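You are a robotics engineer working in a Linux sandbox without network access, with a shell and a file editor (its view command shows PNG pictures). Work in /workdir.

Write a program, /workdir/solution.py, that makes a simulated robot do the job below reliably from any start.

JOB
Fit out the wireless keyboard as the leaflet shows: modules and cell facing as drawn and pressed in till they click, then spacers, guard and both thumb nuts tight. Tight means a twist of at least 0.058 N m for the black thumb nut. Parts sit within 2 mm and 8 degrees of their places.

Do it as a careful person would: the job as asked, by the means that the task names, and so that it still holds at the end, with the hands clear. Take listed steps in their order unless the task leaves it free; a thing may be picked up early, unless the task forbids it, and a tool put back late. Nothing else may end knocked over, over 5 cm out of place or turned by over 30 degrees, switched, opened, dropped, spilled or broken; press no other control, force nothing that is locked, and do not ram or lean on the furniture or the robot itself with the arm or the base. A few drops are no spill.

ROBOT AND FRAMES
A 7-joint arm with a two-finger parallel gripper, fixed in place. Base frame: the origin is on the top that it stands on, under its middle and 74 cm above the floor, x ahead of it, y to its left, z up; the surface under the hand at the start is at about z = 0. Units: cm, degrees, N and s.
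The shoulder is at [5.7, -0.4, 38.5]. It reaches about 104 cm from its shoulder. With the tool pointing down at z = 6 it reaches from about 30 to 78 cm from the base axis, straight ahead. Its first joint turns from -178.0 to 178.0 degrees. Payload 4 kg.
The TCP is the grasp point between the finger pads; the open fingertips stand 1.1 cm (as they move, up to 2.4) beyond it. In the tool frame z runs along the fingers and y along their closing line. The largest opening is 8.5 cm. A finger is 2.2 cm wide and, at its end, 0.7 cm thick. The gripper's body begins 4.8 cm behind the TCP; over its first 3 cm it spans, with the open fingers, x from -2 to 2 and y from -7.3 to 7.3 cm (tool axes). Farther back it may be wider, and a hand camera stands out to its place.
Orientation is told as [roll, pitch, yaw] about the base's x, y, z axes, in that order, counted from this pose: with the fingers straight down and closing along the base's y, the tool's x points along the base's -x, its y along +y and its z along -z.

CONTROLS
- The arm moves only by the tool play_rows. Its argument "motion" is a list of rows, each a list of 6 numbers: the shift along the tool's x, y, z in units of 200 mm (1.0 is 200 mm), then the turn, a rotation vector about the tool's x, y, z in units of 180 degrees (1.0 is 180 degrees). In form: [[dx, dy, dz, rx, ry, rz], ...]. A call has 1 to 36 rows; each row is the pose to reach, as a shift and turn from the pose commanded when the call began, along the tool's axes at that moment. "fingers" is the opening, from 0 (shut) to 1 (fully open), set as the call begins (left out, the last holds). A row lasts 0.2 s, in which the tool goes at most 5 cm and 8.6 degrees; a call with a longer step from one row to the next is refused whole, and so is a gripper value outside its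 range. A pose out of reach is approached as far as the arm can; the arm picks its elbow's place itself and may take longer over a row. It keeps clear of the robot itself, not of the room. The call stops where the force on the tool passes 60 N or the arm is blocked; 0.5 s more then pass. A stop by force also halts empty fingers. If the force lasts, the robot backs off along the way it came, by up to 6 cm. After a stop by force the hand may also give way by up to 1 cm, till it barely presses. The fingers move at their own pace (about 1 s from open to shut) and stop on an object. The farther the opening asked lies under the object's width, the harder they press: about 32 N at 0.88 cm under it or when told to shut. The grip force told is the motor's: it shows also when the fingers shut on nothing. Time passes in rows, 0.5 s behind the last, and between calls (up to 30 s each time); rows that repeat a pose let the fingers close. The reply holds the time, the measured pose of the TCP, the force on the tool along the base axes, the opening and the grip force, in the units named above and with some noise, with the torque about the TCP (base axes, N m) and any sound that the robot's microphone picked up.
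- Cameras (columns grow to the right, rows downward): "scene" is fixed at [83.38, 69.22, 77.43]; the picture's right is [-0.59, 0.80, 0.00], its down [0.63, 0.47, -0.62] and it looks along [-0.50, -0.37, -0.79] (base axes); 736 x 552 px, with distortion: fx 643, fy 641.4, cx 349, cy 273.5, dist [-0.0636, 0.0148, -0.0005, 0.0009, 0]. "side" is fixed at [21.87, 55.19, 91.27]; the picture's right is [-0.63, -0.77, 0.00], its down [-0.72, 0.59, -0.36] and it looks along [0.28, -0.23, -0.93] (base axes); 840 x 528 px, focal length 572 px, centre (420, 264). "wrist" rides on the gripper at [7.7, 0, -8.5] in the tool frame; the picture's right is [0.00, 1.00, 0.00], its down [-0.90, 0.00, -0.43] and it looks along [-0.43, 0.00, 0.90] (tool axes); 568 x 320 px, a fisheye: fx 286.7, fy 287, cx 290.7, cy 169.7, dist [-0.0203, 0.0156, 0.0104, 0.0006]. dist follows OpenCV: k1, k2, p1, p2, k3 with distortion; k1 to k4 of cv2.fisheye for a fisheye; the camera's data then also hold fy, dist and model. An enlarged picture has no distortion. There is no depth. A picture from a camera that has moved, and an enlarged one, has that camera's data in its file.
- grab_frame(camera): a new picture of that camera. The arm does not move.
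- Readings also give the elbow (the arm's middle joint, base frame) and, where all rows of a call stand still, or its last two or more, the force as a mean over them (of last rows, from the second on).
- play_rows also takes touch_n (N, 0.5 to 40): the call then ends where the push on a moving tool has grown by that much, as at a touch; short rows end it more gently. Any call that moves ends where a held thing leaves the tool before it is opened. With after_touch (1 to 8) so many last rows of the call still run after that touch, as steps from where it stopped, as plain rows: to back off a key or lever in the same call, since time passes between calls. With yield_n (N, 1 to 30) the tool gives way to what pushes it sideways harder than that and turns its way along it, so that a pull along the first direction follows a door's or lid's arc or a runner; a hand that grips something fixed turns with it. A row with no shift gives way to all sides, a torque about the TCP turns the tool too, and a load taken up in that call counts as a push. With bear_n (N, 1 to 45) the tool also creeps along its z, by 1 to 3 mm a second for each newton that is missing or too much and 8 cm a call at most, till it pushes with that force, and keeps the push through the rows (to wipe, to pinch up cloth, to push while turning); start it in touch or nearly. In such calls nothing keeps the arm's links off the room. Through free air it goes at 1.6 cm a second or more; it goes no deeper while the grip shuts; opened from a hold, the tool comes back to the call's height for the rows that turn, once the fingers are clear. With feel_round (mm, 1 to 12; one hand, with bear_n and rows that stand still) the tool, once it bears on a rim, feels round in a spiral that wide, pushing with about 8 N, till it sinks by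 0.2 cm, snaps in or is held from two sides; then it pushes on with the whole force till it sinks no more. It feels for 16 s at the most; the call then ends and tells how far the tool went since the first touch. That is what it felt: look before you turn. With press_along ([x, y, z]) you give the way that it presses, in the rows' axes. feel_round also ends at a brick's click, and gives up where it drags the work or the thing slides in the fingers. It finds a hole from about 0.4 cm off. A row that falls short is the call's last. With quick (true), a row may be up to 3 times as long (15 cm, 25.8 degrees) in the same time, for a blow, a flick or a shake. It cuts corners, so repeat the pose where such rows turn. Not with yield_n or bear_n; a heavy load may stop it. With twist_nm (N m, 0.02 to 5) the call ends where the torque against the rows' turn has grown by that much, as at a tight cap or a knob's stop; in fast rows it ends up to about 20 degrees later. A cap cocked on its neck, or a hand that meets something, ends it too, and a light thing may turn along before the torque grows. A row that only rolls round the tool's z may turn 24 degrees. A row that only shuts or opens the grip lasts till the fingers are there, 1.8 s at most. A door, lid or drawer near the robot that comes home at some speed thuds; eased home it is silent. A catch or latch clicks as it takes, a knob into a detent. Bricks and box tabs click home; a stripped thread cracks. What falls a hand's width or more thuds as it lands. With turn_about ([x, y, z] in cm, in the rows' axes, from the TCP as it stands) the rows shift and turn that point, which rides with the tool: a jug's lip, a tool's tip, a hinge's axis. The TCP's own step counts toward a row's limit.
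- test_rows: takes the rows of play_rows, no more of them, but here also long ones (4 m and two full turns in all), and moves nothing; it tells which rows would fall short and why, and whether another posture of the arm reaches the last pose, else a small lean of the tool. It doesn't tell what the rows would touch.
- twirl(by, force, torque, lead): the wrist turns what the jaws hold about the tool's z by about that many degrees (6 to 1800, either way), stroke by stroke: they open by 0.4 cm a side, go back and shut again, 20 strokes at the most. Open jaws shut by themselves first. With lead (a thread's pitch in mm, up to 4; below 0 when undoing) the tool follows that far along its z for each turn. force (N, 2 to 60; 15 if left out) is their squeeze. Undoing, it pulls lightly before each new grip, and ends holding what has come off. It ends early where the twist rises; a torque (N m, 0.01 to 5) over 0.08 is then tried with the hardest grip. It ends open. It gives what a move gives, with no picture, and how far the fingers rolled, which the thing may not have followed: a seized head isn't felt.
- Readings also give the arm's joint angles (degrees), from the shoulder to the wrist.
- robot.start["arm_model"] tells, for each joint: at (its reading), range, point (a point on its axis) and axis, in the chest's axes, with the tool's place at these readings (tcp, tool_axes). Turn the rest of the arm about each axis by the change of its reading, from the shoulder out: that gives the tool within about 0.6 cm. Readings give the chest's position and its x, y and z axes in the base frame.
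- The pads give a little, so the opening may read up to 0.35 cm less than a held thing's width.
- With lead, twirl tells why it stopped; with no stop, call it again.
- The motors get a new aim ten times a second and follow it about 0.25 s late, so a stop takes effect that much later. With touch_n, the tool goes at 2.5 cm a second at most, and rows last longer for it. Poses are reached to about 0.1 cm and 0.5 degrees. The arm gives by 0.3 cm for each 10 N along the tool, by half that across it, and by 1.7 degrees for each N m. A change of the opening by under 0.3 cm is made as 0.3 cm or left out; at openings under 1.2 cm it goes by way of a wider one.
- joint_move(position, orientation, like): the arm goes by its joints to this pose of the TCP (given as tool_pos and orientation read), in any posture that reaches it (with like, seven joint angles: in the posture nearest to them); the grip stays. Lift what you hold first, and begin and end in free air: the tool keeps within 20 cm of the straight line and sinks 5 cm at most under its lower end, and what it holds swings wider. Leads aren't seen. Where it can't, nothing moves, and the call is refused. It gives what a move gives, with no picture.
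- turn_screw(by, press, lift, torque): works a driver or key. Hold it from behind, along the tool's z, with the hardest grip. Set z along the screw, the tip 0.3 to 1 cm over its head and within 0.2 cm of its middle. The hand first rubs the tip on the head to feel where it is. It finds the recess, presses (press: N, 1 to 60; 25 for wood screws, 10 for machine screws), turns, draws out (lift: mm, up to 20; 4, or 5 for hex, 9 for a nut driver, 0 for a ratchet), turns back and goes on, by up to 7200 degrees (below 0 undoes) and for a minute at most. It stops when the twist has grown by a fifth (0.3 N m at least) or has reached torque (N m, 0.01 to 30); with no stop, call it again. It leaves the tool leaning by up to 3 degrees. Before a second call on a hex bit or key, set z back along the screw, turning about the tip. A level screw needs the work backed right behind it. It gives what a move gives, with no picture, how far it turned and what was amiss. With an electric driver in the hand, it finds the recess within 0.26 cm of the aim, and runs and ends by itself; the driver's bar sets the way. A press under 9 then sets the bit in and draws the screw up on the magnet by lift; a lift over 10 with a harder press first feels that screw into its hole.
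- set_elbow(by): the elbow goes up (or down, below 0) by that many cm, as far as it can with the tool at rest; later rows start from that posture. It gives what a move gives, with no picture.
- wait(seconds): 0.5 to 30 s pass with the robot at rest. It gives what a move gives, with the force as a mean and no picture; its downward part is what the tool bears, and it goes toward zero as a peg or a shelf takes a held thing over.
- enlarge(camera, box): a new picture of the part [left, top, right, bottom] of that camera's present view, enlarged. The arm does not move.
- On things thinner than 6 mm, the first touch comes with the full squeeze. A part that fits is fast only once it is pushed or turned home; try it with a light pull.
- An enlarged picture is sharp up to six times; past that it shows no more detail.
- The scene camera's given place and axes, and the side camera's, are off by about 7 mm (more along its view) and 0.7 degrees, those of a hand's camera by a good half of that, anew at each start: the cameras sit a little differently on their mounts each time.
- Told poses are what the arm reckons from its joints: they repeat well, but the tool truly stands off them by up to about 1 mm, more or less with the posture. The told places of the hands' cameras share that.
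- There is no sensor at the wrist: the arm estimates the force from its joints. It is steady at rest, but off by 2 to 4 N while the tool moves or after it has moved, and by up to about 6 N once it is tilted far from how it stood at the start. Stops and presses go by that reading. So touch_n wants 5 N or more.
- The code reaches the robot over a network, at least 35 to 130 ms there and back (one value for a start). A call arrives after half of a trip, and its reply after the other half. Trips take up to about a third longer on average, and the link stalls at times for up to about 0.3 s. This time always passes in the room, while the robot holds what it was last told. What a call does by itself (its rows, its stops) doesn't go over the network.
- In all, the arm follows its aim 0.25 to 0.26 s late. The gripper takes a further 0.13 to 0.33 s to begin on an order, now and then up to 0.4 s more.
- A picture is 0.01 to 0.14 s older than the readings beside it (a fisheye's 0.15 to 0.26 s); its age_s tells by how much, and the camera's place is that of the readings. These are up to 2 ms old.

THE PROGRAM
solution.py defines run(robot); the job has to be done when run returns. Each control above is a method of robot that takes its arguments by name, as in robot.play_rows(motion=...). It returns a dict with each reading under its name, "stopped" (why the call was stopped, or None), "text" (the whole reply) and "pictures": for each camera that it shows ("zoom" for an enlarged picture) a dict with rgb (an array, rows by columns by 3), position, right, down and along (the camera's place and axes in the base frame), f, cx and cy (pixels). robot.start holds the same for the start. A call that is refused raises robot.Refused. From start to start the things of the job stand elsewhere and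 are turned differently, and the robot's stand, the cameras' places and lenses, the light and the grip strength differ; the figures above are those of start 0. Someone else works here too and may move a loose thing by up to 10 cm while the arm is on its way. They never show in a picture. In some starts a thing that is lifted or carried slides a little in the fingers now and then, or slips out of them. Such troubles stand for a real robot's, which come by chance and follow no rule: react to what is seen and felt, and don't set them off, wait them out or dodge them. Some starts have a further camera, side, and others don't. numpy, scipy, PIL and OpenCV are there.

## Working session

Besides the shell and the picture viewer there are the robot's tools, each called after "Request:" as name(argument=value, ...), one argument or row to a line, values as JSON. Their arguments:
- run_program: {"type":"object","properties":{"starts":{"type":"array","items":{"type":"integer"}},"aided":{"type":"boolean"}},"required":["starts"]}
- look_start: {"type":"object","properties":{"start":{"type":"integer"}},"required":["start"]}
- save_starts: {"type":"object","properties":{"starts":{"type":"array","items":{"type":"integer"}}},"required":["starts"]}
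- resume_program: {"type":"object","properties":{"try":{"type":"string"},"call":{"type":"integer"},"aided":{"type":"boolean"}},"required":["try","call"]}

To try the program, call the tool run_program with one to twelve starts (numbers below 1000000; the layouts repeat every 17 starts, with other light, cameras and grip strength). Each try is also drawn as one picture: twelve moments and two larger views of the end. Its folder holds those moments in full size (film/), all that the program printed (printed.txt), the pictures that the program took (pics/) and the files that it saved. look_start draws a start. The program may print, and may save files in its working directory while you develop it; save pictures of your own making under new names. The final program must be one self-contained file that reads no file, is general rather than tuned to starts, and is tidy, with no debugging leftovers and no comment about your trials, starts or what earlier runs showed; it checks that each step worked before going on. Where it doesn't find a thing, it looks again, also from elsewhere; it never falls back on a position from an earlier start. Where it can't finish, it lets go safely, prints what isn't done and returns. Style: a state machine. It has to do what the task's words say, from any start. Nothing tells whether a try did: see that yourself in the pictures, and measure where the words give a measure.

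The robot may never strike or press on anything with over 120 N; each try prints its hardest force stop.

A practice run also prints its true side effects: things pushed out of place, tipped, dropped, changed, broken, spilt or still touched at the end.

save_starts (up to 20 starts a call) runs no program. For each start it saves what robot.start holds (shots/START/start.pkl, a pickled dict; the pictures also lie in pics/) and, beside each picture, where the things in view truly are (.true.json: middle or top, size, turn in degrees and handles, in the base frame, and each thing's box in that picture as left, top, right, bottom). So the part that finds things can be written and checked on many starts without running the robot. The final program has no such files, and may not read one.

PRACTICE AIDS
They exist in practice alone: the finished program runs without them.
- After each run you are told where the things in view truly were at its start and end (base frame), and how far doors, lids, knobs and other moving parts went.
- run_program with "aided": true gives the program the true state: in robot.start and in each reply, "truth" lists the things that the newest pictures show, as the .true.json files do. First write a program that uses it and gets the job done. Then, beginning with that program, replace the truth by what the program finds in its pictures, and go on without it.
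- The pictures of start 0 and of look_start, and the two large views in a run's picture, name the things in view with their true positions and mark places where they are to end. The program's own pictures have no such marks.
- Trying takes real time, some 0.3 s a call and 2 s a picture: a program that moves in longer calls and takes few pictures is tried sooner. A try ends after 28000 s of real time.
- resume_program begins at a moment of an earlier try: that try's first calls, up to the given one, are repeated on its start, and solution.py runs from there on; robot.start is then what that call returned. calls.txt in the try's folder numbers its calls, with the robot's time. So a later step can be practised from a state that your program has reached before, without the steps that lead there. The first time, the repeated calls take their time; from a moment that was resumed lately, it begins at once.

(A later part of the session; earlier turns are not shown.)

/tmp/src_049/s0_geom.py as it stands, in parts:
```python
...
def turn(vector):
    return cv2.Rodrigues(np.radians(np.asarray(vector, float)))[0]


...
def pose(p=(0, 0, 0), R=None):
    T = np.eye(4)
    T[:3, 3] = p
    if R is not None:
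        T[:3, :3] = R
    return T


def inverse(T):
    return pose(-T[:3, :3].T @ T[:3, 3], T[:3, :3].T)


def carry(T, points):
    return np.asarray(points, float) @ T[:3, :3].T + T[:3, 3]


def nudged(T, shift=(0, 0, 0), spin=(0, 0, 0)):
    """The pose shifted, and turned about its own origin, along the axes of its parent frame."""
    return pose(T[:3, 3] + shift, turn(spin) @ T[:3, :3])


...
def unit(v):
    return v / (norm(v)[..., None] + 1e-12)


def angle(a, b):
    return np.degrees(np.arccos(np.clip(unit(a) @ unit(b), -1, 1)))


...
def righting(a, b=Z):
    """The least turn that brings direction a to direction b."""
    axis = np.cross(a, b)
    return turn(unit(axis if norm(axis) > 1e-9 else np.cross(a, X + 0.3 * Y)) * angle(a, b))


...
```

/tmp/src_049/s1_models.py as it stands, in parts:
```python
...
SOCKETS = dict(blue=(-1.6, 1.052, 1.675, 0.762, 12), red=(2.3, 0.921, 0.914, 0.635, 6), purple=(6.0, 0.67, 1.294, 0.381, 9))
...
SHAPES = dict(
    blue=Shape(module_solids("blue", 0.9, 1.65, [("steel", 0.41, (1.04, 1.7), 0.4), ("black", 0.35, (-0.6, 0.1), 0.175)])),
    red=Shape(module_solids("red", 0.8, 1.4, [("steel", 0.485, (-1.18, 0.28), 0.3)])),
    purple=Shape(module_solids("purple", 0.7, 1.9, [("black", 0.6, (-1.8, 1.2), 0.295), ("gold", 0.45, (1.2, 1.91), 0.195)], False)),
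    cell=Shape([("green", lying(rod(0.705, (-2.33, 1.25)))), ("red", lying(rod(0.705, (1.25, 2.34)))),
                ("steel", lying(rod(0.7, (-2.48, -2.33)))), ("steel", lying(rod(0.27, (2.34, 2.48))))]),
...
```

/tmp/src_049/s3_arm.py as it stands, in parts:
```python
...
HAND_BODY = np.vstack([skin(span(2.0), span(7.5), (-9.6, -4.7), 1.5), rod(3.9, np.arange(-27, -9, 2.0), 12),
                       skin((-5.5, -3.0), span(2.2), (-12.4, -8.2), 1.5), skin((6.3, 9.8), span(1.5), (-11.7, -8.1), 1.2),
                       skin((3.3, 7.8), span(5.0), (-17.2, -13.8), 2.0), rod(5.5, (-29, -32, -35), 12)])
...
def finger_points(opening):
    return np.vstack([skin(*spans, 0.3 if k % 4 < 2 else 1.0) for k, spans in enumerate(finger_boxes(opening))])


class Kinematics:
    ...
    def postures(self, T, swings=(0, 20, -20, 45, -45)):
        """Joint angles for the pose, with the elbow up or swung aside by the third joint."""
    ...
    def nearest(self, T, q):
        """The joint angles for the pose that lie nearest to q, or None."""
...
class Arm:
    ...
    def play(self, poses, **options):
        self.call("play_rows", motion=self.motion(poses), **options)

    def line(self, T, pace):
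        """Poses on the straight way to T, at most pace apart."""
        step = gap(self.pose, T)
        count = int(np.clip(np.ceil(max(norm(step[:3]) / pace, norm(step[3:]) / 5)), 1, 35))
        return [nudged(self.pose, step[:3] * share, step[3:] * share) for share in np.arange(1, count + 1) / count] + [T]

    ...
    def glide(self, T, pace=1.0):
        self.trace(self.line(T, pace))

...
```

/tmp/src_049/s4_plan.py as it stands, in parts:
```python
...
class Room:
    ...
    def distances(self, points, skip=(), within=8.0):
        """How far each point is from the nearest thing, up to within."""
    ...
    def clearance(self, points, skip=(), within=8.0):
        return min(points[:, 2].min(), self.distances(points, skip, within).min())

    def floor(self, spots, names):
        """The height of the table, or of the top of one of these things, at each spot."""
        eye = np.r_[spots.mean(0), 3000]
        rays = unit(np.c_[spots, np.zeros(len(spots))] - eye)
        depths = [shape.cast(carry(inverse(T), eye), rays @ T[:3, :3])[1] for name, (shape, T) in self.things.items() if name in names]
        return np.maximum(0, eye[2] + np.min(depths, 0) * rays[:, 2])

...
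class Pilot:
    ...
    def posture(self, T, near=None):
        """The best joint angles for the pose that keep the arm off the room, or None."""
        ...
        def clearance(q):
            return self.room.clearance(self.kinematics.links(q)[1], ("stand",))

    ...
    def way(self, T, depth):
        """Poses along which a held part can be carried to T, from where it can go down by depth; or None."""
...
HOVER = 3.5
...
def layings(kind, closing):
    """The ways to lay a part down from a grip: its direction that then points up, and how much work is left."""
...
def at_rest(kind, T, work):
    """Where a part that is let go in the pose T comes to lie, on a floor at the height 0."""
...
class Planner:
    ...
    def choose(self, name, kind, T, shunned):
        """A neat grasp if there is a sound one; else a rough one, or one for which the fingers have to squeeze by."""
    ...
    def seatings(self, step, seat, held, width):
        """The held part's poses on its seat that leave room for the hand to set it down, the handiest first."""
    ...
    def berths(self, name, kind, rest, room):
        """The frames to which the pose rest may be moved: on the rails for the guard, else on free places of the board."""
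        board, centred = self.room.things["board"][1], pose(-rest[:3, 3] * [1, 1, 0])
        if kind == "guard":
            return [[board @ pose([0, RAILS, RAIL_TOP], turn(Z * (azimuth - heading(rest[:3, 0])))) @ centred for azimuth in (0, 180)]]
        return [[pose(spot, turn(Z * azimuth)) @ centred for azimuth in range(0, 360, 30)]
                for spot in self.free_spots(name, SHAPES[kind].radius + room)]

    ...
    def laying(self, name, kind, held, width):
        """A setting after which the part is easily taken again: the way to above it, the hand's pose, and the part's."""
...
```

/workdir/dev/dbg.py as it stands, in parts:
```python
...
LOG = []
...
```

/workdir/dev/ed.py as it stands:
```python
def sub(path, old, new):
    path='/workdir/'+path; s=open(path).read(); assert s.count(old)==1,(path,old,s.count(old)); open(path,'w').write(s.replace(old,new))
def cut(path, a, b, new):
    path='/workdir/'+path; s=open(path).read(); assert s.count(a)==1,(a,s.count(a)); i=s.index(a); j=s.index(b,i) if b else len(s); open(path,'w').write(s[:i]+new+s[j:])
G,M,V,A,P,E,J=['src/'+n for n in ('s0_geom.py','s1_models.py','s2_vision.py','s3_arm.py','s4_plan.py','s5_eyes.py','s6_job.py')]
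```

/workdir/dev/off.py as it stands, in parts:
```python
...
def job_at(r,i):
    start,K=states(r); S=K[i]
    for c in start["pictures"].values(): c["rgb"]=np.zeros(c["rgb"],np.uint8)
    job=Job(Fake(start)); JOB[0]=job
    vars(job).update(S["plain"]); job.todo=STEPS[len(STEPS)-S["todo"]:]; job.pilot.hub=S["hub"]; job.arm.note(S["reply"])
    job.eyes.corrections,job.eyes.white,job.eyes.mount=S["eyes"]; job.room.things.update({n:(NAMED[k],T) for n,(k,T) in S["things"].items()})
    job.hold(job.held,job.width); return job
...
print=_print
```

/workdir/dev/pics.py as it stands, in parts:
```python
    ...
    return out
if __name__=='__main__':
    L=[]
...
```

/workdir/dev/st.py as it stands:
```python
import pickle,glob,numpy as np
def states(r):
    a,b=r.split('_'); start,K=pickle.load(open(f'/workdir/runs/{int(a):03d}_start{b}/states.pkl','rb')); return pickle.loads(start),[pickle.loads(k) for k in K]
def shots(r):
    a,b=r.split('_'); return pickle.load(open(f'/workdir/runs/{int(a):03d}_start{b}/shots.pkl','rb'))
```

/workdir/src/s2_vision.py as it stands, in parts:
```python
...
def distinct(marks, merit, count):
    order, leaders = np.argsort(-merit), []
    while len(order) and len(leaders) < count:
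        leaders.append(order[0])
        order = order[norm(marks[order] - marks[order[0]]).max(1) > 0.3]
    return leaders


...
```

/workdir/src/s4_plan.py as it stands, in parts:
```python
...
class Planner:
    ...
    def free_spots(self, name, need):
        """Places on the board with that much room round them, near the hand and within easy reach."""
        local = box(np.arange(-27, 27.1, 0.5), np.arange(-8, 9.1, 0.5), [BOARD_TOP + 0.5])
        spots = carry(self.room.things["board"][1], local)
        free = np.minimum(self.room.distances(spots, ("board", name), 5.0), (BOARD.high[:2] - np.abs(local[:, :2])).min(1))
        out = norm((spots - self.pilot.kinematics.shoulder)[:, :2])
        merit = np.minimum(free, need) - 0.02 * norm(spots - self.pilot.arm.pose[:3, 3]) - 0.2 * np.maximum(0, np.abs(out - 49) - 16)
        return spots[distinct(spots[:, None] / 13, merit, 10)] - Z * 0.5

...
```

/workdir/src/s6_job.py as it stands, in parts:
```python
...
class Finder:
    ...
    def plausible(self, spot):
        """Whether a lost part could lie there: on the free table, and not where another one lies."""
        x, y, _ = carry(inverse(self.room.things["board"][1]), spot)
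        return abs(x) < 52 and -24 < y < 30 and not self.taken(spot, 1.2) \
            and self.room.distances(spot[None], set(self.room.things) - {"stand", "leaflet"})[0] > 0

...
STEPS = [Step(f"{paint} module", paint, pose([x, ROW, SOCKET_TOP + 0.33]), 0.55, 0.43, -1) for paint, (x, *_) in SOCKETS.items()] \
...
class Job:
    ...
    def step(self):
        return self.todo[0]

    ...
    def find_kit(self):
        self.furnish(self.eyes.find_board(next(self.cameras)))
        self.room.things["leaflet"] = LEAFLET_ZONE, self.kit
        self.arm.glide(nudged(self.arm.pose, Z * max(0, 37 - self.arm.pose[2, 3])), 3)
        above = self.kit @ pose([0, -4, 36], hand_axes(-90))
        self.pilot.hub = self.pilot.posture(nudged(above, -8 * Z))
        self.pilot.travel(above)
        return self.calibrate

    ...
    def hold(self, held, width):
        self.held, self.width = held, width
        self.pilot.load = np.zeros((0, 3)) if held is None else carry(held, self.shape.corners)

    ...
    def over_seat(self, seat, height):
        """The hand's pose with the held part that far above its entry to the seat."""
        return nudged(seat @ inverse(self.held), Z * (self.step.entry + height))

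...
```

```bash
cd /workdir && cat > dev/t42.py <<'EOF'
exec(open('/workdir/dev/off.py').read())
for i in (81,):
    job=job_at('50_126',i); pl=job.planner; name,kind=job.step.name,job.step.kind
    held=job.held; width=job.width
    corners,fingers=carry(held,SHAPES[kind].corners),finger_points(round(job.width+0.7,2))
    up,work=layings(kind,held[1,:3])[0]; up=held[:3,:3]@up
    fall=max(0.05,(corners@up).min()+0.08-(fingers@up).min())
    tilted=pose(Z*(fall-(corners@up).min()),righting(up))
    rest=at_rest(kind,tilted@held,work)
    B=job.room.things['board'][1]
    print('shoulder',pl.pilot.kinematics.shoulder)
    for frames in pl.berths(name,kind,rest,1.0):
        row=[]
        for frame in frames:
            T=frame@tilted
            body=job.room.clearance(carry(T,HAND_BODY),(name,),2.0); f=job.room.distances(carry(T,np.vstack([fingers,corners])),("board",name),1.0).min()
            q=pl.pilot.posture(T); nq=len(list(pl.pilot.kinematics.postures(T)))
            row.append(f"{body:5.1f}/{f:4.1f}/{nq}{'Q' if q is not None else '-'}")
        print(carry(inverse(B),(frames[0]@rest)[:3,3])[:2],' '.join(row))
EOF
python dev/t42.py
```

```text
shoulder [ 6.38 -0.39 38.49]
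[15.5  9. ]   0.2/ 0.5/0-   1.8/ 0.5/0-   2.0/ 0.5/0-   1.8/ 1.0/0-  -0.1/ 1.0/0-  -2.8/ 1.0/0-  -5.2/ 1.0/10-  -4.4/ 1.0/10-  -1.4/ 1.0/8-  -0.0/ 1.0/9Q  -0.0/ 1.0/10Q  -0.1/ 0.9/10Q
[11.5  9. ]  -0.0/ 0.3/0-  -0.0/ 0.2/0-   1.2/ 1.0/0-   1.8/ 1.0/0-  -0.1/ 1.0/0-  -3.7/ 1.0/0-  -5.1/ 1.0/10-  -4.3/ 0.8/8-  -1.4/ 0.8/8-  -0.0/ 0.8/9Q  -0.0/ 0.2/10Q  -0.0/ 0.2/9Q
[13.5  5.5]  -0.0/-0.0/0-   0.7/ 0.5/0-   1.6/ 0.5/0-   2.0/ 0.5/0-   2.0/ 0.5/0-  -2.0/ 0.8/0-  -4.1/ 1.0/10-  -3.4/ 1.0/9-   0.5/ 0.6/8Q  -0.0/-0.0/9Q  -0.0/-0.0/10Q  -0.3/-0.0/9Q
[9.5 5.5]  -0.7/-0.0/0-  -0.0/-0.2/0-   1.2/-0.1/0-   1.6/-0.0/0-   2.0/ 0.4/0-  -3.0/ 0.7/9-  -4.1/ 0.3/10-  -3.5/ 0.3/9-   0.5/ 0.4/8Q  -0.0/-0.1/9Q  -0.0/-0.1/10Q  -0.7/-0.2/9Q
[14.5  1.5]   0.4/-0.1/0-   1.5/ 1.0/0-   1.4/ 0.9/0-   2.0/ 0.6/0-   2.0/ 0.5/0-   0.1/ 0.5/0-  -3.2/ 0.6/10-  -2.9/-0.1/9-  -0.0/-0.4/7Q  -0.0/-0.1/9Q  -0.7/-0.0/10Q  -0.7/-0.2/9Q
[4. 9.]  -0.0/-0.0/9Q  -0.0/-0.1/0-  -0.0/ 0.0/0-   0.6/ 0.3/0-  -0.2/ 0.0/0-  -4.4/-0.1/9-  -5.0/-0.0/10-  -4.4/ 0.2/9-  -0.4/ 0.8/9-  -0.0/ 1.0/9Q  -0.0/ 0.2/7-  -0.0/-0.0/9Q
[4. 5.]  -0.7/-0.0/7Q  -0.7/-0.1/0-  -0.0/-0.3/0-   0.6/-0.3/0-   1.9/ 0.1/0-  -3.3/ 0.3/9-  -3.8/ 0.2/10-  -3.1/ 0.2/9-  -0.0/ 0.1/7Q  -0.0/-0.3/9-  -0.6/-0.3/10-  -0.7/-0.1/9Q
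[0.5 7. ]  -0.0/-0.0/9Q  -0.0/-0.0/0-  -0.4/-0.1/0-  -0.0/ 0.4/0-   0.7/ 0.8/8Q  -3.8/ 1.0/9-  -4.6/ 1.0/10-  -3.8/ 1.0/9-   0.6/ 1.0/8-  -0.0/ 0.5/9Q  -0.0/-0.1/7-  -0.3/-0.0/9-
[-3.  9.]  -0.1/ 0.3/10Q  -0.0/-0.0/0-  -0.0/ 0.2/0-  -0.0/ 1.0/0-  -0.8/ 1.0/8-  -4.5/ 1.0/9-  -5.1/ 0.6/7-  -4.5/ 0.4/10-  -0.5/ 0.5/2-  -0.0/ 0.7/8Q  -0.0/ 0.2/6Q  -0.4/-0.0/8-
[-3.  5.]  -0.7/-0.4/10Q  -0.7/-0.1/0-  -0.0/-0.3/0-  -0.0/-0.3/0-  -0.0/ 0.1/8Q  -3.2/ 0.6/9-  -3.9/ 0.6/7-  -3.2/ 0.5/10-   1.7/ 0.1/7-  -0.4/-0.3/7Q  -0.2/-0.4/6-  -0.7/-0.1/9Q
```

```bash
cd /workdir && head -20 runs/050_start134/trace.txt | cut -c1-260; head -8 runs/050_start134/log.txt; sed -n '/\[40\]/,/\[58\]/p' runs/050_start127/log.txt;  sed -n '/\[66\]/,/\[74\]/p' runs/050_start127/log.txt; cat dev/drop.py
```

```text
== [0] find_kit
2 t=1.2 play_rows 2 [ 0.    0.   -2.59  0.    0.    0.  ] {} -> [0.92, 45.99, 34.65] [0.2, 0.1, 0.0] F[-0.2, 0.3, -0.2] M[-0.17, -0.16, -0.11] o=8.51 stopped in row 2: the arm was blocked (arm near the robot's body); the commanded pose is now the measured one 
== [1] recover
== [2] find_kit
4 t=2.4 play_rows 2 [ 0.    0.01 -2.35  0.    0.    0.  ] {} -> [0.9, 45.94, 35.01] [0.2, 0.1, 0.0] F[-0.1, -0.2, -1.1] M[-0.06, -0.09, -0.12] o=8.51 stopped in row 2: the arm was blocked (arm near the robot's body); the commanded pose is now the measured one 
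== [3] recover
== [4] find_kit
6 t=3.7 play_rows 2 [ 0.    0.01 -1.99  0.    0.    0.  ] {} -> [0.91, 45.91, 36.92] [0.1, 0.1, 0.0] F[1.0, 0.0, -1.0] M[0.03, 0.04, -0.18] o=8.51  
7 t=11.2 joint_move 0  {} -> [41.05, 46.03, 35.99] [0.0, -0.2, 179.9] F[-0.5, -0.4, -0.7] M[-0.03, -0.29, -0.09] o=8.51  
== [5] calibrate
8 t=13.1 joint_move 0  {} -> [39.95, 46.02, 22.03] [0.0, -0.2, 180.0] F[0.1, 0.2, 0.5] M[-0.09, -0.18, -0.03] o=8.51  
9 t=14.2 wait 0  {'seconds': 0.5} -> [39.98, 46.0, 22.07] [0.0, -0.1, 180.0] F[0.2, 0.2, 0.5] M[-0.08, -0.17, -0.03] o=8.51  
11 t=16.2 joint_move 0  {} -> [42.56, 45.47, 12.96] [-0.1, -22.0, -179.9] F[0.9, -0.1, -0.8] M[-0.22, 0.2, -0.01] o=8.51  
12 t=17.3 wait 0  {'seconds': 0.5} -> [42.52, 45.51, 12.96] [-0.2, -22.0, -179.9] F[0.7, 0.2, -0.2] M[-0.26, 0.15, -0.01] o=8.51  
14 t=20.6 joint_move 0  {} -> [38.58, 44.99, 13.54] [-0.2, 0.0, -119.8] F[0.9, 0.2, -1.4] M[-0.15, 0.07, -0.07] o=8.51  
15 t=21.6 wait 0  {'seconds': 0.5} -> [38.58, 44.98, 13.51] [-0.2, -0.1, -119.8] F[0.9, 0.2, -1.4] M[-0.15, 0.07, -0.06] o=8.51  
17 t=25.7 joint_move 0  {} -> [39.19, 45.0, 13.55] [0.2, 0.0, -60.0] F[-0.1, 0.2, -1.3] M[-0.13, -0.13, -0.03] o=8.51  
18 t=26.7 wait 0  {'seconds': 0.5} -> [39.2, 45.0, 13.56] [0.2, 0.0, -60.0] F[-0.1, 0.2, -1.3] M[-0.14, -0.11, -0.03] o=8.51  
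20 t=30.7 joint_move 0  {} -> [39.48, 45.59, 13.53] [0.1, -0.1, -0.1] F[0.0, -0.1, -0.5] M[0.01, -0.08, -0.06] o=8.51  
21 t=31.8 wait 0  {'seconds': 0.5} -> [39.47, 45.59, 13.53] [0.1, -0.1, -0.1] F[0.0, -0.1, -0.5] M[0.02, -0.09, -0.06] o=8.51  
   == [0] call 0 find_kit blue module t=0 (pic 0)
!! find_kit: stopped in row 2: the arm was blocked (arm near the robot's body); the commanded pose is now the measured one
   == [1] call 2 recover blue module t=1
   == [2] call 2 find_kit blue module t=1 (pic 1)
!! find_kit: stopped in row 2: the arm was blocked (arm near the robot's body); the commanded pose is now the measured one
   == [3] call 4 recover blue module t=2
   == [4] call 4 find_kit blue module t=2 (pic 2)
   == [5] call 7 calibrate blue module t=11 (pic 3) (pic 4) (pic 5) (pic 6) (pic 7) (pic 8) (pic 9) (pic 10) (pic 11)
   == [40] call 308 bring left spacer t=511
!! bring: stopped in row 11: the held thing left the tool; the commanded pose is now the measured one
   == [41] call 310 recover left spacer t=514
   == [42] call 314 locate left spacer t=520 (pic 68) (pic 69)
   examine left spacer: credit 0.04 support 0.43 tilt 156 yaw 113 [58.93 12.98  2.42] 2 (pic 70) (pic 71) (pic 72) (pic 73)
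   examine left spacer: credit 1.89 support 0.96 tilt 90 yaw -39 [66.3  20.92  1.6 ] 1
   == [43] call 332 pick left spacer t=543
   grasp width 1.2 open 2.3 lean 35 work 1.0 cost 2.05 (pic 74)
   hover support 0.92 [-0.12 -0.07 -0.01 -0.06  0.03 -0.05]
   shut 1.19 26.7 (pic 75)
   held support 0.80 [-0.    0.01  0.04  0.61  0.21  0.75]
   == [44] call 347 lay_down left spacer t=570
   lay work 1.0 then 0.02 lean 54 [15.    1.    2.01] 1
!! lay_down: stopped in row 16: the held thing left the tool; the commanded pose is now the measured one
   == [45] call 350 recover left spacer t=581
   == [46] call 354 locate left spacer t=587 (pic 76) (pic 77)
   examine left spacer: credit 2.05 support 0.95 tilt 90 yaw 143 [63.73 18.99  1.55] 1
   == [47] call 362 pick left spacer t=600
   grasp width 1.2 open 2.3 lean 50 work 1.0 cost 2.05 (pic 78)
   hover support 0.95 [ 0.    0.   -0.    0.02 -0.01  0.17]
!! pick: the fingers met something on the way down
   == [48] call 368 recover left spacer t=614
   == [49] call 369 locate left spacer t=618 (pic 79) (pic 80)
   examine left spacer: credit 2.11 support 0.97 tilt 90 yaw -37 [63.75 19.01  1.57] 1
   == [50] call 377 pick left spacer t=629
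   grasp width 1.2 open 2.3 lean 30 work 1.0 cost 2.07 (pic 81)
   hover support 0.97 [-0.11 -0.07 -0.01 -0.05  0.01  0.04]
   floor felt; spare 0.09 growth 0.03 change -0.01
   shut 1.19 26.7 (pic 82)
   held support 0.82 [ 0.01 -0.08  0.04  0.56  0.1   0.21]
   == [51] call 390 lay_down left spacer t=653
   lay work 1.0 then 0.02 lean 60 [-12.5    5.5    2.01] 1 (pic 83)
   held support 0.94 [-0.01 -0.    0.01  0.17 -0.01 -0.21]
   == [52] call 400 locate left spacer t=680 (pic 84) (pic 85)
   examine left spacer: credit 1.51 support 0.93 tilt 0 yaw 1 [42.57  3.47  2.03] 1
   == [53] call 409 pick left spacer t=694
   grasp width 1.2 open 2.3 lean 0 work 0.0 cost 0.01 (pic 86)
   hover support 0.88 [-0.   -0.01  0.    0.03  0.05  0.19]
   shut 1.05 26.2 (pic 87)
   held support 0.98 [  0.26   0.    -0.13   0.39  -1.64 -13.45]
   == [54] call 419 bring left spacer t=710
   == [55] call 421 line_up left spacer t=714 (pic 88)
   held support 0.99 [-0.01 -0.    0.02  0.01  0.12 -0.17] (pic 89)
   held support 0.98 [-0.01 -0.    0.02  0.01  0.17 -0.08] (pic 90)
   keyboard support 0.83 [ 0.01 -0.    0.01] [ 0.03  0.    0.01 -0.02  0.01 -0.04]
   == [56] call 428 set_down left spacer t=722
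   touch True landing 0 [ 0.03  0.03  0.11 -0.01  0.42  0.05]
   == [57] call 432 check left spacer t=732 (pic 91)
   stands support 0.88 [ 0.   -0.02  0.01 -0.19  0.16  0.15]
   == [58] call 434 end_step left spacer t=733
   == [66] call 461 begin_step guard t=774
   == [67] call 461 pick guard t=774
   grasp width 5.4 open 6.5 lean 0 work 0.0 cost 0.00 (pic 98)
   hover support 0.84 [ 0.02 -0.01 -0.01 -0.05 -0.02 -0.08]
   shut 5.4 26.7
!! pick: stopped in row 6: the held thing left the tool; the commanded pose is now the measured one
   == [68] call 470 recover guard t=790
   == [69] call 474 locate guard t=796 (pic 99) (pic 100) (pic 101)
   examine guard: credit 33.29 support 0.84 tilt 180 yaw -135 [49.38 14.31  1.88] 1
   == [70] call 483 pick guard t=809
   grasp width 5.4 open 6.5 lean 0 work 0.0 cost 0.02 (pic 102)
   hover support 0.84 [-0.04  0.01  0.    0.03  0.01 -0.01]
   shut 5.4 26.4 (pic 103)
   held support 0.80 [ 0.   -0.02 -0.01  0.01 -0.15  0.  ]
   == [71] call 496 bring guard t=835
   == [72] call 498 line_up guard t=837 (pic 104)
   held support 0.63 [ 0.01 -0.   -0.01 -0.   -0.02  0.01] (pic 105)
   held support 0.66 [-0.02  0.   -0.02 -0.   -0.12 -0.01] (pic 106)
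   keyboard support 0.53 [-0.03  0.01  0.02] [ 0.02  0.01  0.02  0.01 -0.02 -0.03]
   == [73] call 505 set_down guard t=844
   touch True landing 0 [-0.01  0.03  0.04  0.05 -0.11  0.3 ]
   == [74] call 509 check guard t=852 (pic 107)
"""quasi-static drops onto the modelled room, to test grip planning"""
exec(open('/workdir/dev/off.py').read())
import time
def surface(kind):
    S=SHAPES[kind]
    if kind=='guard': return skin(span(10.1),span(2.68),span(0.15),0.3)
    return S.dots[::max(1,len(S.dots)//500)]
def settle(room,kind,T,friction=0.5,rounds=60):
    S=SHAPES[kind]; pts=surface(kind); com=np.zeros(3)
    def dist(T,sel=slice(None)):
        p=carry(T,pts[sel]); return np.minimum(p[:,2],room.distances(p,('stand','leaflet','surroundings'),1.0))
    while (d:=dist(T).min())>0.03: T=nudged(T,-Z*max(0.02,d*0.9))
    e=np.ptp(S.corners,axis=0); L=np.sqrt(((e**2).sum()-e**2)/12)*1.5
    for k in range(rounds):
        near=np.argsort(dist(T))[:150]
        def res(x):
            U=nudged(T,x[:3],T[:3,:3]@np.degrees(x[3:]/L)); d=dist(U,near)
            return np.r_[12*np.minimum(d,0),x[:2]*(0.5+2*friction),x[2]+0.12,x[3:]*0.5,(T[:3,:3]@(x[3:]/L))[2]*L.max()*3*friction]
        x=least_squares(res,np.zeros(6),diff_step=None,jac=lambda x:np.array([(res(x+2e-3*e)-res(x-2e-3*e))/4e-3 for e in np.eye(6)]).T,max_nfev=6).x
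        T=nudged(T,x[:3],T[:3,:3]@np.degrees(x[3:]/L))
        if norm(x)<0.003: break
    return T
def show(job,name,kind,T):
    t=time.time(); job.room.things[name]=SHAPES[kind],T; g=job.planner.choose(name,kind,T,[]); del job.room.things[name]
    L=inverse(job.kit)@T; s=f'{kind} at {L[:3,3].round(1)} tilt {angle(L[:3,2],Z):.0f} yaw {heading(L[:3,0]):.0f}: '
    if not g: print(s+f'NONE t {time.time()-t:.1f}',flush=True); return
    H=T@g.grip; print(s+f'w {g.width:.2f} work {g.work:.1f} cost {g.cost-g.work:.2f} lean {angle(H[:3,2],-Z):.0f} roll {H[2,1]:.2f} grip {g.grip[:3,3].round(1)} t {time.time()-t:.1f}',flush=True)
    return g
```

```bash
cd /workdir && python - <<'EOF'
exec(open('/workdir/dev/ed.py').read())
sub(J,'''        self.arm.glide(nudged(self.arm.pose, Z * max(0, 37 - self.arm.pose[2, 3])), 3)
''','''        self.arm.play(self.arm.line(nudged(self.arm.pose, Z * max(0, 37 - self.arm.pose[2, 3])), 3))
''')
sub(P,'''        return spots[distinct(spots[:, None] / 13, merit, 10)] - Z * 0.5''','''        spots, merit = spots[free > 0.5 * need], merit[free > 0.5 * need]
        return spots[distinct(spots[:, None] / 13, merit, 50)] - Z * 0.5''')
EOF
cat > dev/t43.py <<'EOF'
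"""closure of the planner: from a random resting pose, does choose/laying lead to the seat?"""
exec(open('/workdir/dev/off.py').read())
import time
seed=int(sys.argv[1]); N=int(sys.argv[2]); kinds=sys.argv[3].split(',') if len(sys.argv)>3 else None
RUNS=['50_%d'%s for s in range(126,138)]+['49_%d'%s for s in range(121,126)]
def put(job,T,q): job.arm.pose,job.arm.joints=T,q
def along(job,path):
    q=job.arm.joints
    for T in path:
        q=job.pilot.kinematics.nearest(T,q)
        if q is None: return False
    put(job,path[-1],q); return True
def case(k,verbose=False):
    dice=np.random.default_rng([seed,k]); r=RUNS[dice.integers(len(RUNS))]
    _,K=states(r); n=dice.choice([i for i,s in enumerate(STEPS) if s.kind!='guard' and (not kinds or s.kind in kinds)])
    i=[j for j,S in enumerate(K) if S['state']=='begin_step' and S['todo']==len(STEPS)-n][0]
    job=job_at(r,i); name,kind=job.step.name,job.step.kind; S=SHAPES[kind]; job.room.things.pop(name,None); B=job.room.things['board'][1]
    while True:
        side=job.step.side if dice.uniform()<0.8 else dice.choice([-1,1])
        p=carry(B,[side*dice.uniform(12,34) if dice.uniform()<0.9 else dice.uniform(-12,12),dice.uniform(-14,14),0])
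        u=(unit(dice.normal(size=3))@S.ups.T).argmax()
        if kind in SOCKETS: 
            up=Z if dice.uniform()<0.8 else -Z; u=(S.ups@up).argmax()
        T=pose(p,turn(Z*dice.uniform(0,360))@righting(S.ups[u])); c=carry(T,S.corners)
        fl=job.room.floor(c[:,:2],('board',))
        if np.ptp(fl)>0.1: continue
        T=nudged(T,Z*(fl[0]-c[:,2].min()))
        if job.room.distances(carry(T,S.dots),('board',)).min()>0.5 and job.finder.plausible(T[:3,3]+Z*0.01): break
    L=inverse(B)@T; text=f'{k} {r} {name} at {L[:2,3].round(0)} tilt {angle(T[:3,2],Z):.0f}:'; t0=time.time(); shunned=[]
    for step in range(7):
        job.room.things[name]=S,T
        g=job.planner.choose(name,kind,T,shunned)
        if g is None: return text+' NO GRIP',9
        text+=f' g{g.work:.1f}/{g.cost-g.work:.1f}'
        del job.room.things[name]; H=T@g.grip; put(job,nudged(H,Z*HOVER),g.posture); job.arm.opening=g.width; job.hold(inverse(H)@T,g.width)
        if not g.work:
            for placed in job.planner.seatings(job.step,job.seat,job.held,job.width)[:12]:
                if job.pilot.way(job.over_seat(placed,HOVER),HOVER+job.step.entry): return text+f' ok t{time.time()-t0:.0f}',step
            text+=' noway'
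        try: way,H,T=job.planner.laying(name,kind,job.held,job.width)
        except Setback as e: return text+' NO LAY',9
        along(job,way); job.hold(None,0)
        text+=f' ->{carry(inverse(B),T[:3,3])[:2].round(0)}t{angle(T[:3,2],Z):.0f}'
    return text+' LOOP',9
if __name__=='__main__' and N:
    for k in range(N):
        text,n=case(k); print(('BAD ' if n>=9 else 'long ' if n>=3 else '')+text,flush=True); LOG.clear()
EOF
python dev/t42.py | cut -c1-200 | head -50; (timeout 500 python dev/t43.py 1 400 > /tmp/a1.txt 2>&1 &) ; timeout 500 python dev/t43.py 2 400 > /tmp/a2.txt 2>&1; cat /tmp/a1.txt /tmp/a2.txt | wc -l; grep -h "BAD\|long\|Error" /tmp/a1.txt /tmp/a2.txt
```

```text
shoulder [ 6.38 -0.39 38.49]
[15.5  9. ]   0.2/ 0.5/0-   1.8/ 0.5/0-   2.0/ 0.5/0-   1.8/ 1.0/0-  -0.1/ 1.0/0-  -2.8/ 1.0/0-  -5.2/ 1.0/10-  -4.4/ 1.0/10-  -1.4/ 1.0/8-  -0.0/ 1.0/9Q  -0.0/ 1.0/10Q  -0.1/ 0.9/10Q
[11.5  9. ]  -0.0/ 0.3/0-  -0.0/ 0.2/0-   1.2/ 1.0/0-   1.8/ 1.0/0-  -0.1/ 1.0/0-  -3.7/ 1.0/0-  -5.1/ 1.0/10-  -4.3/ 0.8/8-  -1.4/ 0.8/8-  -0.0/ 0.8/9Q  -0.0/ 0.2/10Q  -0.0/ 0.2/9Q
[13.5  5.5]  -0.0/-0.0/0-   0.7/ 0.5/0-   1.6/ 0.5/0-   2.0/ 0.5/0-   2.0/ 0.5/0-  -2.0/ 0.8/0-  -4.1/ 1.0/10-  -3.4/ 1.0/9-   0.5/ 0.6/8Q  -0.0/-0.0/9Q  -0.0/-0.0/10Q  -0.3/-0.0/9Q
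[9.5 5.5]  -0.7/-0.0/0-  -0.0/-0.2/0-   1.2/-0.1/0-   1.6/-0.0/0-   2.0/ 0.4/0-  -3.0/ 0.7/9-  -4.1/ 0.3/10-  -3.5/ 0.3/9-   0.5/ 0.4/8Q  -0.0/-0.1/9Q  -0.0/-0.1/10Q  -0.7/-0.2/9Q
[14.5  1.5]   0.4/-0.1/0-   1.5/ 1.0/0-   1.4/ 0.9/0-   2.0/ 0.6/0-   2.0/ 0.5/0-   0.1/ 0.5/0-  -3.2/ 0.6/10-  -2.9/-0.1/9-  -0.0/-0.4/7Q  -0.0/-0.1/9Q  -0.7/-0.0/10Q  -0.7/-0.2/9Q
[4. 9.]  -0.0/-0.0/9Q  -0.0/-0.1/0-  -0.0/ 0.0/0-   0.6/ 0.3/0-  -0.2/ 0.0/0-  -4.4/-0.1/9-  -5.0/-0.0/10-  -4.4/ 0.2/9-  -0.4/ 0.8/9-  -0.0/ 1.0/9Q  -0.0/ 0.2/7-  -0.0/-0.0/9Q
[4. 5.]  -0.7/-0.0/7Q  -0.7/-0.1/0-  -0.0/-0.3/0-   0.6/-0.3/0-   1.9/ 0.1/0-  -3.3/ 0.3/9-  -3.8/ 0.2/10-  -3.1/ 0.2/9-  -0.0/ 0.1/7Q  -0.0/-0.3/9-  -0.6/-0.3/10-  -0.7/-0.1/9Q
[0.5 7. ]  -0.0/-0.0/9Q  -0.0/-0.0/0-  -0.4/-0.1/0-  -0.0/ 0.4/0-   0.7/ 0.8/8Q  -3.8/ 1.0/9-  -4.6/ 1.0/10-  -3.8/ 1.0/9-   0.6/ 1.0/8-  -0.0/ 0.5/9Q  -0.0/-0.1/7-  -0.3/-0.0/9-
[-3.  9.]  -0.1/ 0.3/10Q  -0.0/-0.0/0-  -0.0/ 0.2/0-  -0.0/ 1.0/0-  -0.8/ 1.0/8-  -4.5/ 1.0/9-  -5.1/ 0.6/7-  -4.5/ 0.4/10-  -0.5/ 0.5/2-  -0.0/ 0.7/8Q  -0.0/ 0.2/6Q  -0.4/-0.0/8-
[-3.  5.]  -0.7/-0.4/10Q  -0.7/-0.1/0-  -0.0/-0.3/0-  -0.0/-0.3/0-  -0.0/ 0.1/8Q  -3.2/ 0.6/9-  -3.9/ 0.6/7-  -3.2/ 0.5/10-   1.7/ 0.1/7-  -0.4/-0.3/7Q  -0.2/-0.4/6-  -0.7/-0.1/9Q
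[13.  -2.5]   0.4/-0.7/0-   1.5/-0.0/0-   2.0/ 0.5/0-   1.7/ 0.5/0-   1.2/ 0.6/0-   0.8/ 0.0/0-  -2.7/-0.3/10-  -0.9/-0.4/9-  -0.0/-0.2/6Q  -0.0/-0.6/9Q  -0.7/-0.5/10Q   0.4/-0.7/9Q
[-9.  9.]  -0.0/-0.0/9-  -0.0/-0.0/6Q  -0.0/ 0.2/3-  -0.0/ 0.4/6Q  -0.9/ 0.2/9-  -4.4/-0.0/7-  -5.1/-0.0/7-  -3.9/ 0.4/8-  -0.6/ 0.9/0-   1.3/ 1.0/8Q   0.4/ 0.9/10Q  -0.3/-0.0/7Q
[-9.  5.]  -0.7/-0.2/9Q  -0.7/-0.3/7Q  -0.0/-0.4/0-  -0.0/-0.3/7Q  -0.0/ 0.1/9Q  -3.1/ 0.4/7-  -4.0/ 0.3/7-  -2.3/ 0.4/8-   1.7/ 0.1/0-   1.8/-0.3/8Q   1.2/-0.3/6Q  -0.0/-0.4/8Q
[18.5  6.5]   0.7/ 0.0/0-   1.2/-0.1/0-   2.0/ 0.4/0-   2.0/ 0.5/0-   1.5/ 0.9/0-  -0.2/ 1.0/0-  -4.2/ 1.0/10-  -3.7/ 0.5/10-   0.3/ 0.1/8Q   0.4/ 0.0/9Q  -0.1/ 0.2/10Q   0.2/ 0.7/10Q
[-12.5   7. ]  -0.1/-0.0/8Q  -0.2/-0.0/8-  -0.1/-0.0/8Q  -0.0/ 0.4/7Q   0.3/ 1.0/8Q  -4.0/ 1.0/7-  -4.8/ 1.0/10-  -3.0/ 1.0/6-  -1.6/ 0.8/0-   1.5/ 0.8/7Q   1.5/ 0.8/8Q  -0.0/ 0.4/7Q
[-13.5   3. ]   0.5/-0.2/9Q  -0.7/-0.3/6Q  -0.1/-0.4/3Q  -0.0/-0.3/7Q  -0.0/-0.1/9Q  -3.4/-0.2/7-  -3.6/ 0.4/10-  -2.2/ 0.5/0-   0.4/ 0.8/0-   1.5/ 0.7/8Q   1.5/ 0.6/6Q   0.8/ 0.4/7Q
[-13.5  -1. ]   0.4/-0.5/8Q  -0.3/-0.3/0-  -0.7/-0.4/0-  -0.0/-0.5/7Q  -0.0/-0.3/8Q  -2.1/-0.3/7-  -3.0/-0.1/9-   1.2/ 0.4/2-   1.5/ 0.4/0-   1.5/ 0.7/9Q   1.5/ 0.7/6Q   0.8/ 0.4/8Q
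[-16.   9.]   0.1/ 0.5/9Q  -0.3/ 0.2/8-  -0.0/ 0.0/8-  -0.0/ 0.7/8Q  -1.0/ 1.0/9-  -4.4/ 1.0/8-  -3.9/ 1.0/10-  -3.7/ 1.0/0-  -4.3/ 0.6/0-   1.7/ 0.1/4-   1.5/ 0.2/9Q   1.5/ 0.5/8Q
[-13.5  -5. ]   1.5/-0.7/7Q   0.4/-0.7/0-  -0.7/-0.7/0-  -0.7/-0.7/7Q  -0.3/-0.7/9Q  -0.4/-0.2/7Q  -2.2/-0.2/9-   1.5/ 0.2/7-   1.5/ 0.4/7-   1.5/ 0.7/9Q   2.0/ 0.5/7Q   2.0/ 0.4/9Q
[-17.   1.]   0.4/ 0.7/7Q  -0.4/ 0.0/8Q  -0.7/-0.0/7Q  -0.2/ 0.1/7Q  -0.0/-0.1/8Q  -2.8/ 0.6/7-  -3.2/ 0.8/8-   0.1/ 0.6/0-   0.6/ 0.6/0-   2.0/ 0.4/8Q   1.9/ 0.3/7Q   2.0/ 0.4/8Q
[-21.    1.5]   2.0/ 0.8/8Q   0.4/ 0.8/7Q   0.2/ 0.8/7-  -0.4/ 0.8/8-  -0.3/ 0.5/9Q  -2.8/ 0.2/8-  -1.8/ 0.4/7-  -2.2/ 0.8/0-  -0.5/ 0.4/0-   2.0/ 0.3/8Q   2.0/ 0.4/9Q   2.0/ 0.8/9Q
[-16.  -8.]   2.0/ 0.9/5-   0.4/-0.1/0-   0.4/-0.1/0-  -0.7/ 0.2/8Q  -0.3/-0.1/9-  -0.1/-0.1/8-  -0.2/ 0.4/9Q   1.5/ 0.4/4-   1.6/ 0.1/7Q   2.0/ 0.0/7Q   2.0/ 0.2/8Q   2.0/ 0.7/9Q
[-21.   -7.5]   2.0/ 0.9/7Q   1.0/ 0.5/0-   0.8/ 0.3/5-  -0.3/ 0.5/9Q   0.2/ 0.7/8-   1.0/ 0.1/7Q   0.3/ 0.3/8Q   1.5/ 0.5/0-   2.0/ 0.6/8Q   2.0/ 0.3/9Q   2.0/ 0.3/7Q   2.0/ 0.8/9Q
[-20.5   5.5]   1.5/-0.0/8Q   0.5/-0.1/7Q  -0.1/ 0.0/8-   0.6/ 0.3/8Q   0.9/ 0.0/9Q  -3.5/-0.1/9-  -2.7/-0.0/7-  -1.6/-0.1/0-  -4.2/ 0.0/0-   2.0/ 0.3/8Q   2.0/ 0.0/9Q   1.5/-0.1/9Q
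[-24.5  -0.5]   2.0/ 0.3/8Q   2.0/ 0.4/8Q   1.6/ 0.1/8Q  -0.1/-0.0/8-   1.5/ 0.3/9Q  -2.4/ 0.8/8-  -1.6/ 0.8/7-  -4.4/ 0.8/0-   2.0/ 0.8/0-   2.0/ 0.3/10Q   2.0/-0.0/8Q   2.0/ 0.1/9Q
[18.5  2.5]   0.9/ 1.0/0-   2.0/ 1.0/0-   2.0/ 0.9/0-   2.0/ 0.5/0-   2.0/ 0.4/0-   1.7/-0.1/0-  -3.2/ 0.0/10-  -3.0/ 0.7/9-  -0.0/ 0.2/8Q  -0.0/-0.0/9Q  -0.2/ 0.1/10Q  -0.0/ 0.5/9Q
[13.  -6.5]   2.0/-0.3/0-   2.0/-0.0/0-   2.0/ 0.5/0-   1.5/ 0.5/0-   1.6/ 0.6/0-   0.8/ 0.0/0-  -0.6/-0.3/10-  -0.0/-0.7/9Q  -0.0/-0.7/5Q  -0.7/-0.7/9Q  -0.0/-0.7/10Q   0.4/-0.7/0-
[-20.5  -2.5]   2.0/-0.0/7Q   0.9/-0.1/5Q  -0.4/ 0.1/8Q  -0.1/ 0.5/7-  -0.0/ 0.2/7-  -0.9/-0.1/7-  -2.0/-0.0/8-  -0.3/-0.0/0-   2.0/ 0.2/0-   2.0/ 0.5/10Q   2.0/ 0.3/6Q   2.0/ 0.0/8Q
[-25.   -7.5]   2.0/ 1.0/6Q   2.0/ 0.9/2-   2.0/ 0.3/6Q   1.3/ 0.1/9Q   1.0/ 0.2/7-   1.5/ 0.6/9Q   1.5/ 0.3/8Q   0.3/ 0.1/0-   2.0/ 0.2/8Q   2.0/ 0.5/9Q   2.0/ 1.0/7Q   2.0/ 1.0/9Q
[-27.   -3.5]   2.0/ 0.3/8Q   2.0/ 0.2/8Q   1.5/ 0.3/8Q   1.5/ 0.6/9-   1.5/ 0.3/8Q  -0.1/ 0.2/9-   0.9/ 0.3/2-  -4.1/ 0.8/0-   2.0/ 1.0/0-   2.0/ 1.0/10Q   2.0/ 1.0/8Q   2.0/ 0.8/9Q
[17.  -1.5]   0.4/ 0.9/0-   2.0/ 0.2/0-   2.0/-0.0/0-   2.0/ 0.2/0-   2.0/ 0.6/0-   2.0/ 0.9/0-  -3.1/ 1.0/10-  -1.7/-0.0/9-  -0.0/-0.0/7Q  -0.0/ 0.0/9Q  -0.7/-0.0/10Q   0.1/ 0.1/0-
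[21.5  9. ]   1.3/ 0.5/0-   2.0/ 0.5/0-   2.0/ 0.5/0-   2.0/ 1.0/0-  -0.2/ 1.0/0-  -1.2/ 1.0/0-  -4.4/ 1.0/10-  -4.5/ 1.0/10-  -1.3/ 1.0/8-   1.7/ 0.9/8Q   0.2/ 1.0/10Q   1.7/ 0.9/10Q
[-27.    2.5]   2.0/ 0.8/8Q   1.5/ 0.5/8Q   1.5/ 0.3/7Q   1.5/ 0.5/8-   1.5/ 0.8/8Q  -2.9/ 0.4/9-  -3.6/ 0.3/2-  -4.7/ 0.5/0-   1.2/ 1.0/0-   2.0/ 1.0/10Q   2.0/ 1.0/9Q   2.0/ 1.0/9Q
[17.  -6.5]   2.0/ 1.0/0-   2.0/ 1.0/0-   2.0/ 0.6/0-   2.0/ 0.2/0-   2.0/-0.0/0-   1.2/ 0.1/0-  -0.5/ 0.9/10-  -0.0/ 0.2/9Q  -0.0/-0.0/7Q  -0.7/ 0.2/9Q  -0.0/ 0.4/10Q   0.4/ 0.5/0-
[21.  -0.5]   2.0/ 0.5/0-   2.0/ 1.0/0-   2.0/ 0.5/0-   2.0/ 0.8/0-   2.0/ 0.5/0-   2.0/ 0.9/0-  -2.9/ 0.8/10-  -2.5/ 0.9/10-   0.4/ 1.0/7Q  -0.0/ 0.6/10Q   0.1/ 0.9/10Q   0.5/ 0.8/0-
[24.5  6.5]   1.2/ 0.0/0-   2.0/-0.1/0-   2.0/ 0.4/0-   2.0/ 0.7/0-   2.0/ 1.0/0-   0.4/ 1.0/0-  -2.9/ 1.0/10-  -3.7/ 0.5/10-   0.4/ 0.1/8Q   1.7/ 0.0/8Q   1.0/ 0.2/10Q   1.2/ 0.7/0-
[-22.5   9. ]   1.5/ 0.2/8Q   1.5/-0.1/8Q   0.3/-0.2/8-   1.3/ 0.1/8Q  -1.1/ 0.5/8-  -4.2/ 0.8/9-  -3.9/ 1.0/10-  -4.8/ 0.6/0-  -4.6/-0.0/0-   1.7/-0.1/7-   2.0/-0.1/9Q   2.0/ 0.2/9Q
[20.5 -4.5]   2.0/ 0.5/0-   2.0/-0.0/0-   2.0/ 0.0/0-   2.0/ 0.5/0-   2.0/ 0.3/0-   2.0/-0.1/0-  -2.2/-0.1/10-   0.3/ 0.4/9Q  -0.3/ 0.5/7Q  -0.7/ 0.6/9Q  -0.4/ 0.3/10Q   0.9/ 0.6/0-
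[24.   2.5]   2.0/ 1.0/0-   2.0/ 1.0/0-   2.0/ 0.9/0-   2.0/ 0.5/0-   2.0/ 0.2/0-   2.0/-0.1/0-  -3.0/ 0.0/10-  -3.1/ 0.8/10-   1.7/ 0.0/8Q   0.2/-0.0/10Q   0.5/ 0.2/10Q   2.0/ 0.6/0-
[-26.5   6.5]   1.5/-0.0/7Q   1.5/-0.1/8Q   1.5/ 0.0/8-   1.8/ 0.3/7Q   0.3/ 0.0/9Q  -3.5/-0.1/9-  -3.5/-0.0/8-  -4.7/ 0.3/0-  -2.3/ 0.8/0-   2.0/ 1.0/10Q   2.0/ 0.7/10Q   2.0/ 0.1/9Q
[25.  -1.5]   2.0/ 0.3/0-   2.0/ 0.3/0-   2.0/ 0.7/0-   2.0/ 1.0/0-   2.0/ 1.0/0-   2.0/ 0.9/0-  -1.7/ 1.0/0-  -1.6/ 0.9/10-   1.6/ 0.5/7Q   0.5/ 0.3/9Q   1.6/ 0.5/10Q   2.0/ 0.7/0-
[22.5 -8. ]   2.0/ 1.0/0-   2.0/ 1.0/0-   2.0/ 1.0/0-   2.0/ 1.0/0-   2.0/ 0.6/0-   2.0/ 0.5/0-   0.3/ 0.5/10Q   1.6/ 0.7/10Q   0.2/ 1.0/8Q   0.1/ 1.0/10Q   1.2/ 1.0/10Q   1.9/ 1.0/0-
[25.5 -5.5]   2.0/ 0.9/0-   2.0/ 1.0/0-   2.0/ 1.0/0-   2.0/ 1.0/0-   2.0/ 0.9/0-   2.0/ 0.4/0-  -0.6/ 0.1/0-   1.2/ 0.3/10Q   1.0/ 0.9/8Q   1.0/ 0.2/9Q   1.6/ 0.1/10Q   2.0/ 0.4/0-
326
BAD 38 50_131 purple module at [-33.  14.] tilt 0: g1.0/0.2 ->[-24.   1.]t0 g0.0/0.0 noway ->[-24.   1.]t0 g0.0/0.0 noway ->[-24.   1.]t0 g0.0/0.0 noway ->[-24.   1.]t0 g0.0/0.0 noway ->[-24.   1.]t0 g0.0/0.0 noway ->[-24.   1.]t0 g0.0/0.0 noway ->[-24.   1.]t0 LOOP
```

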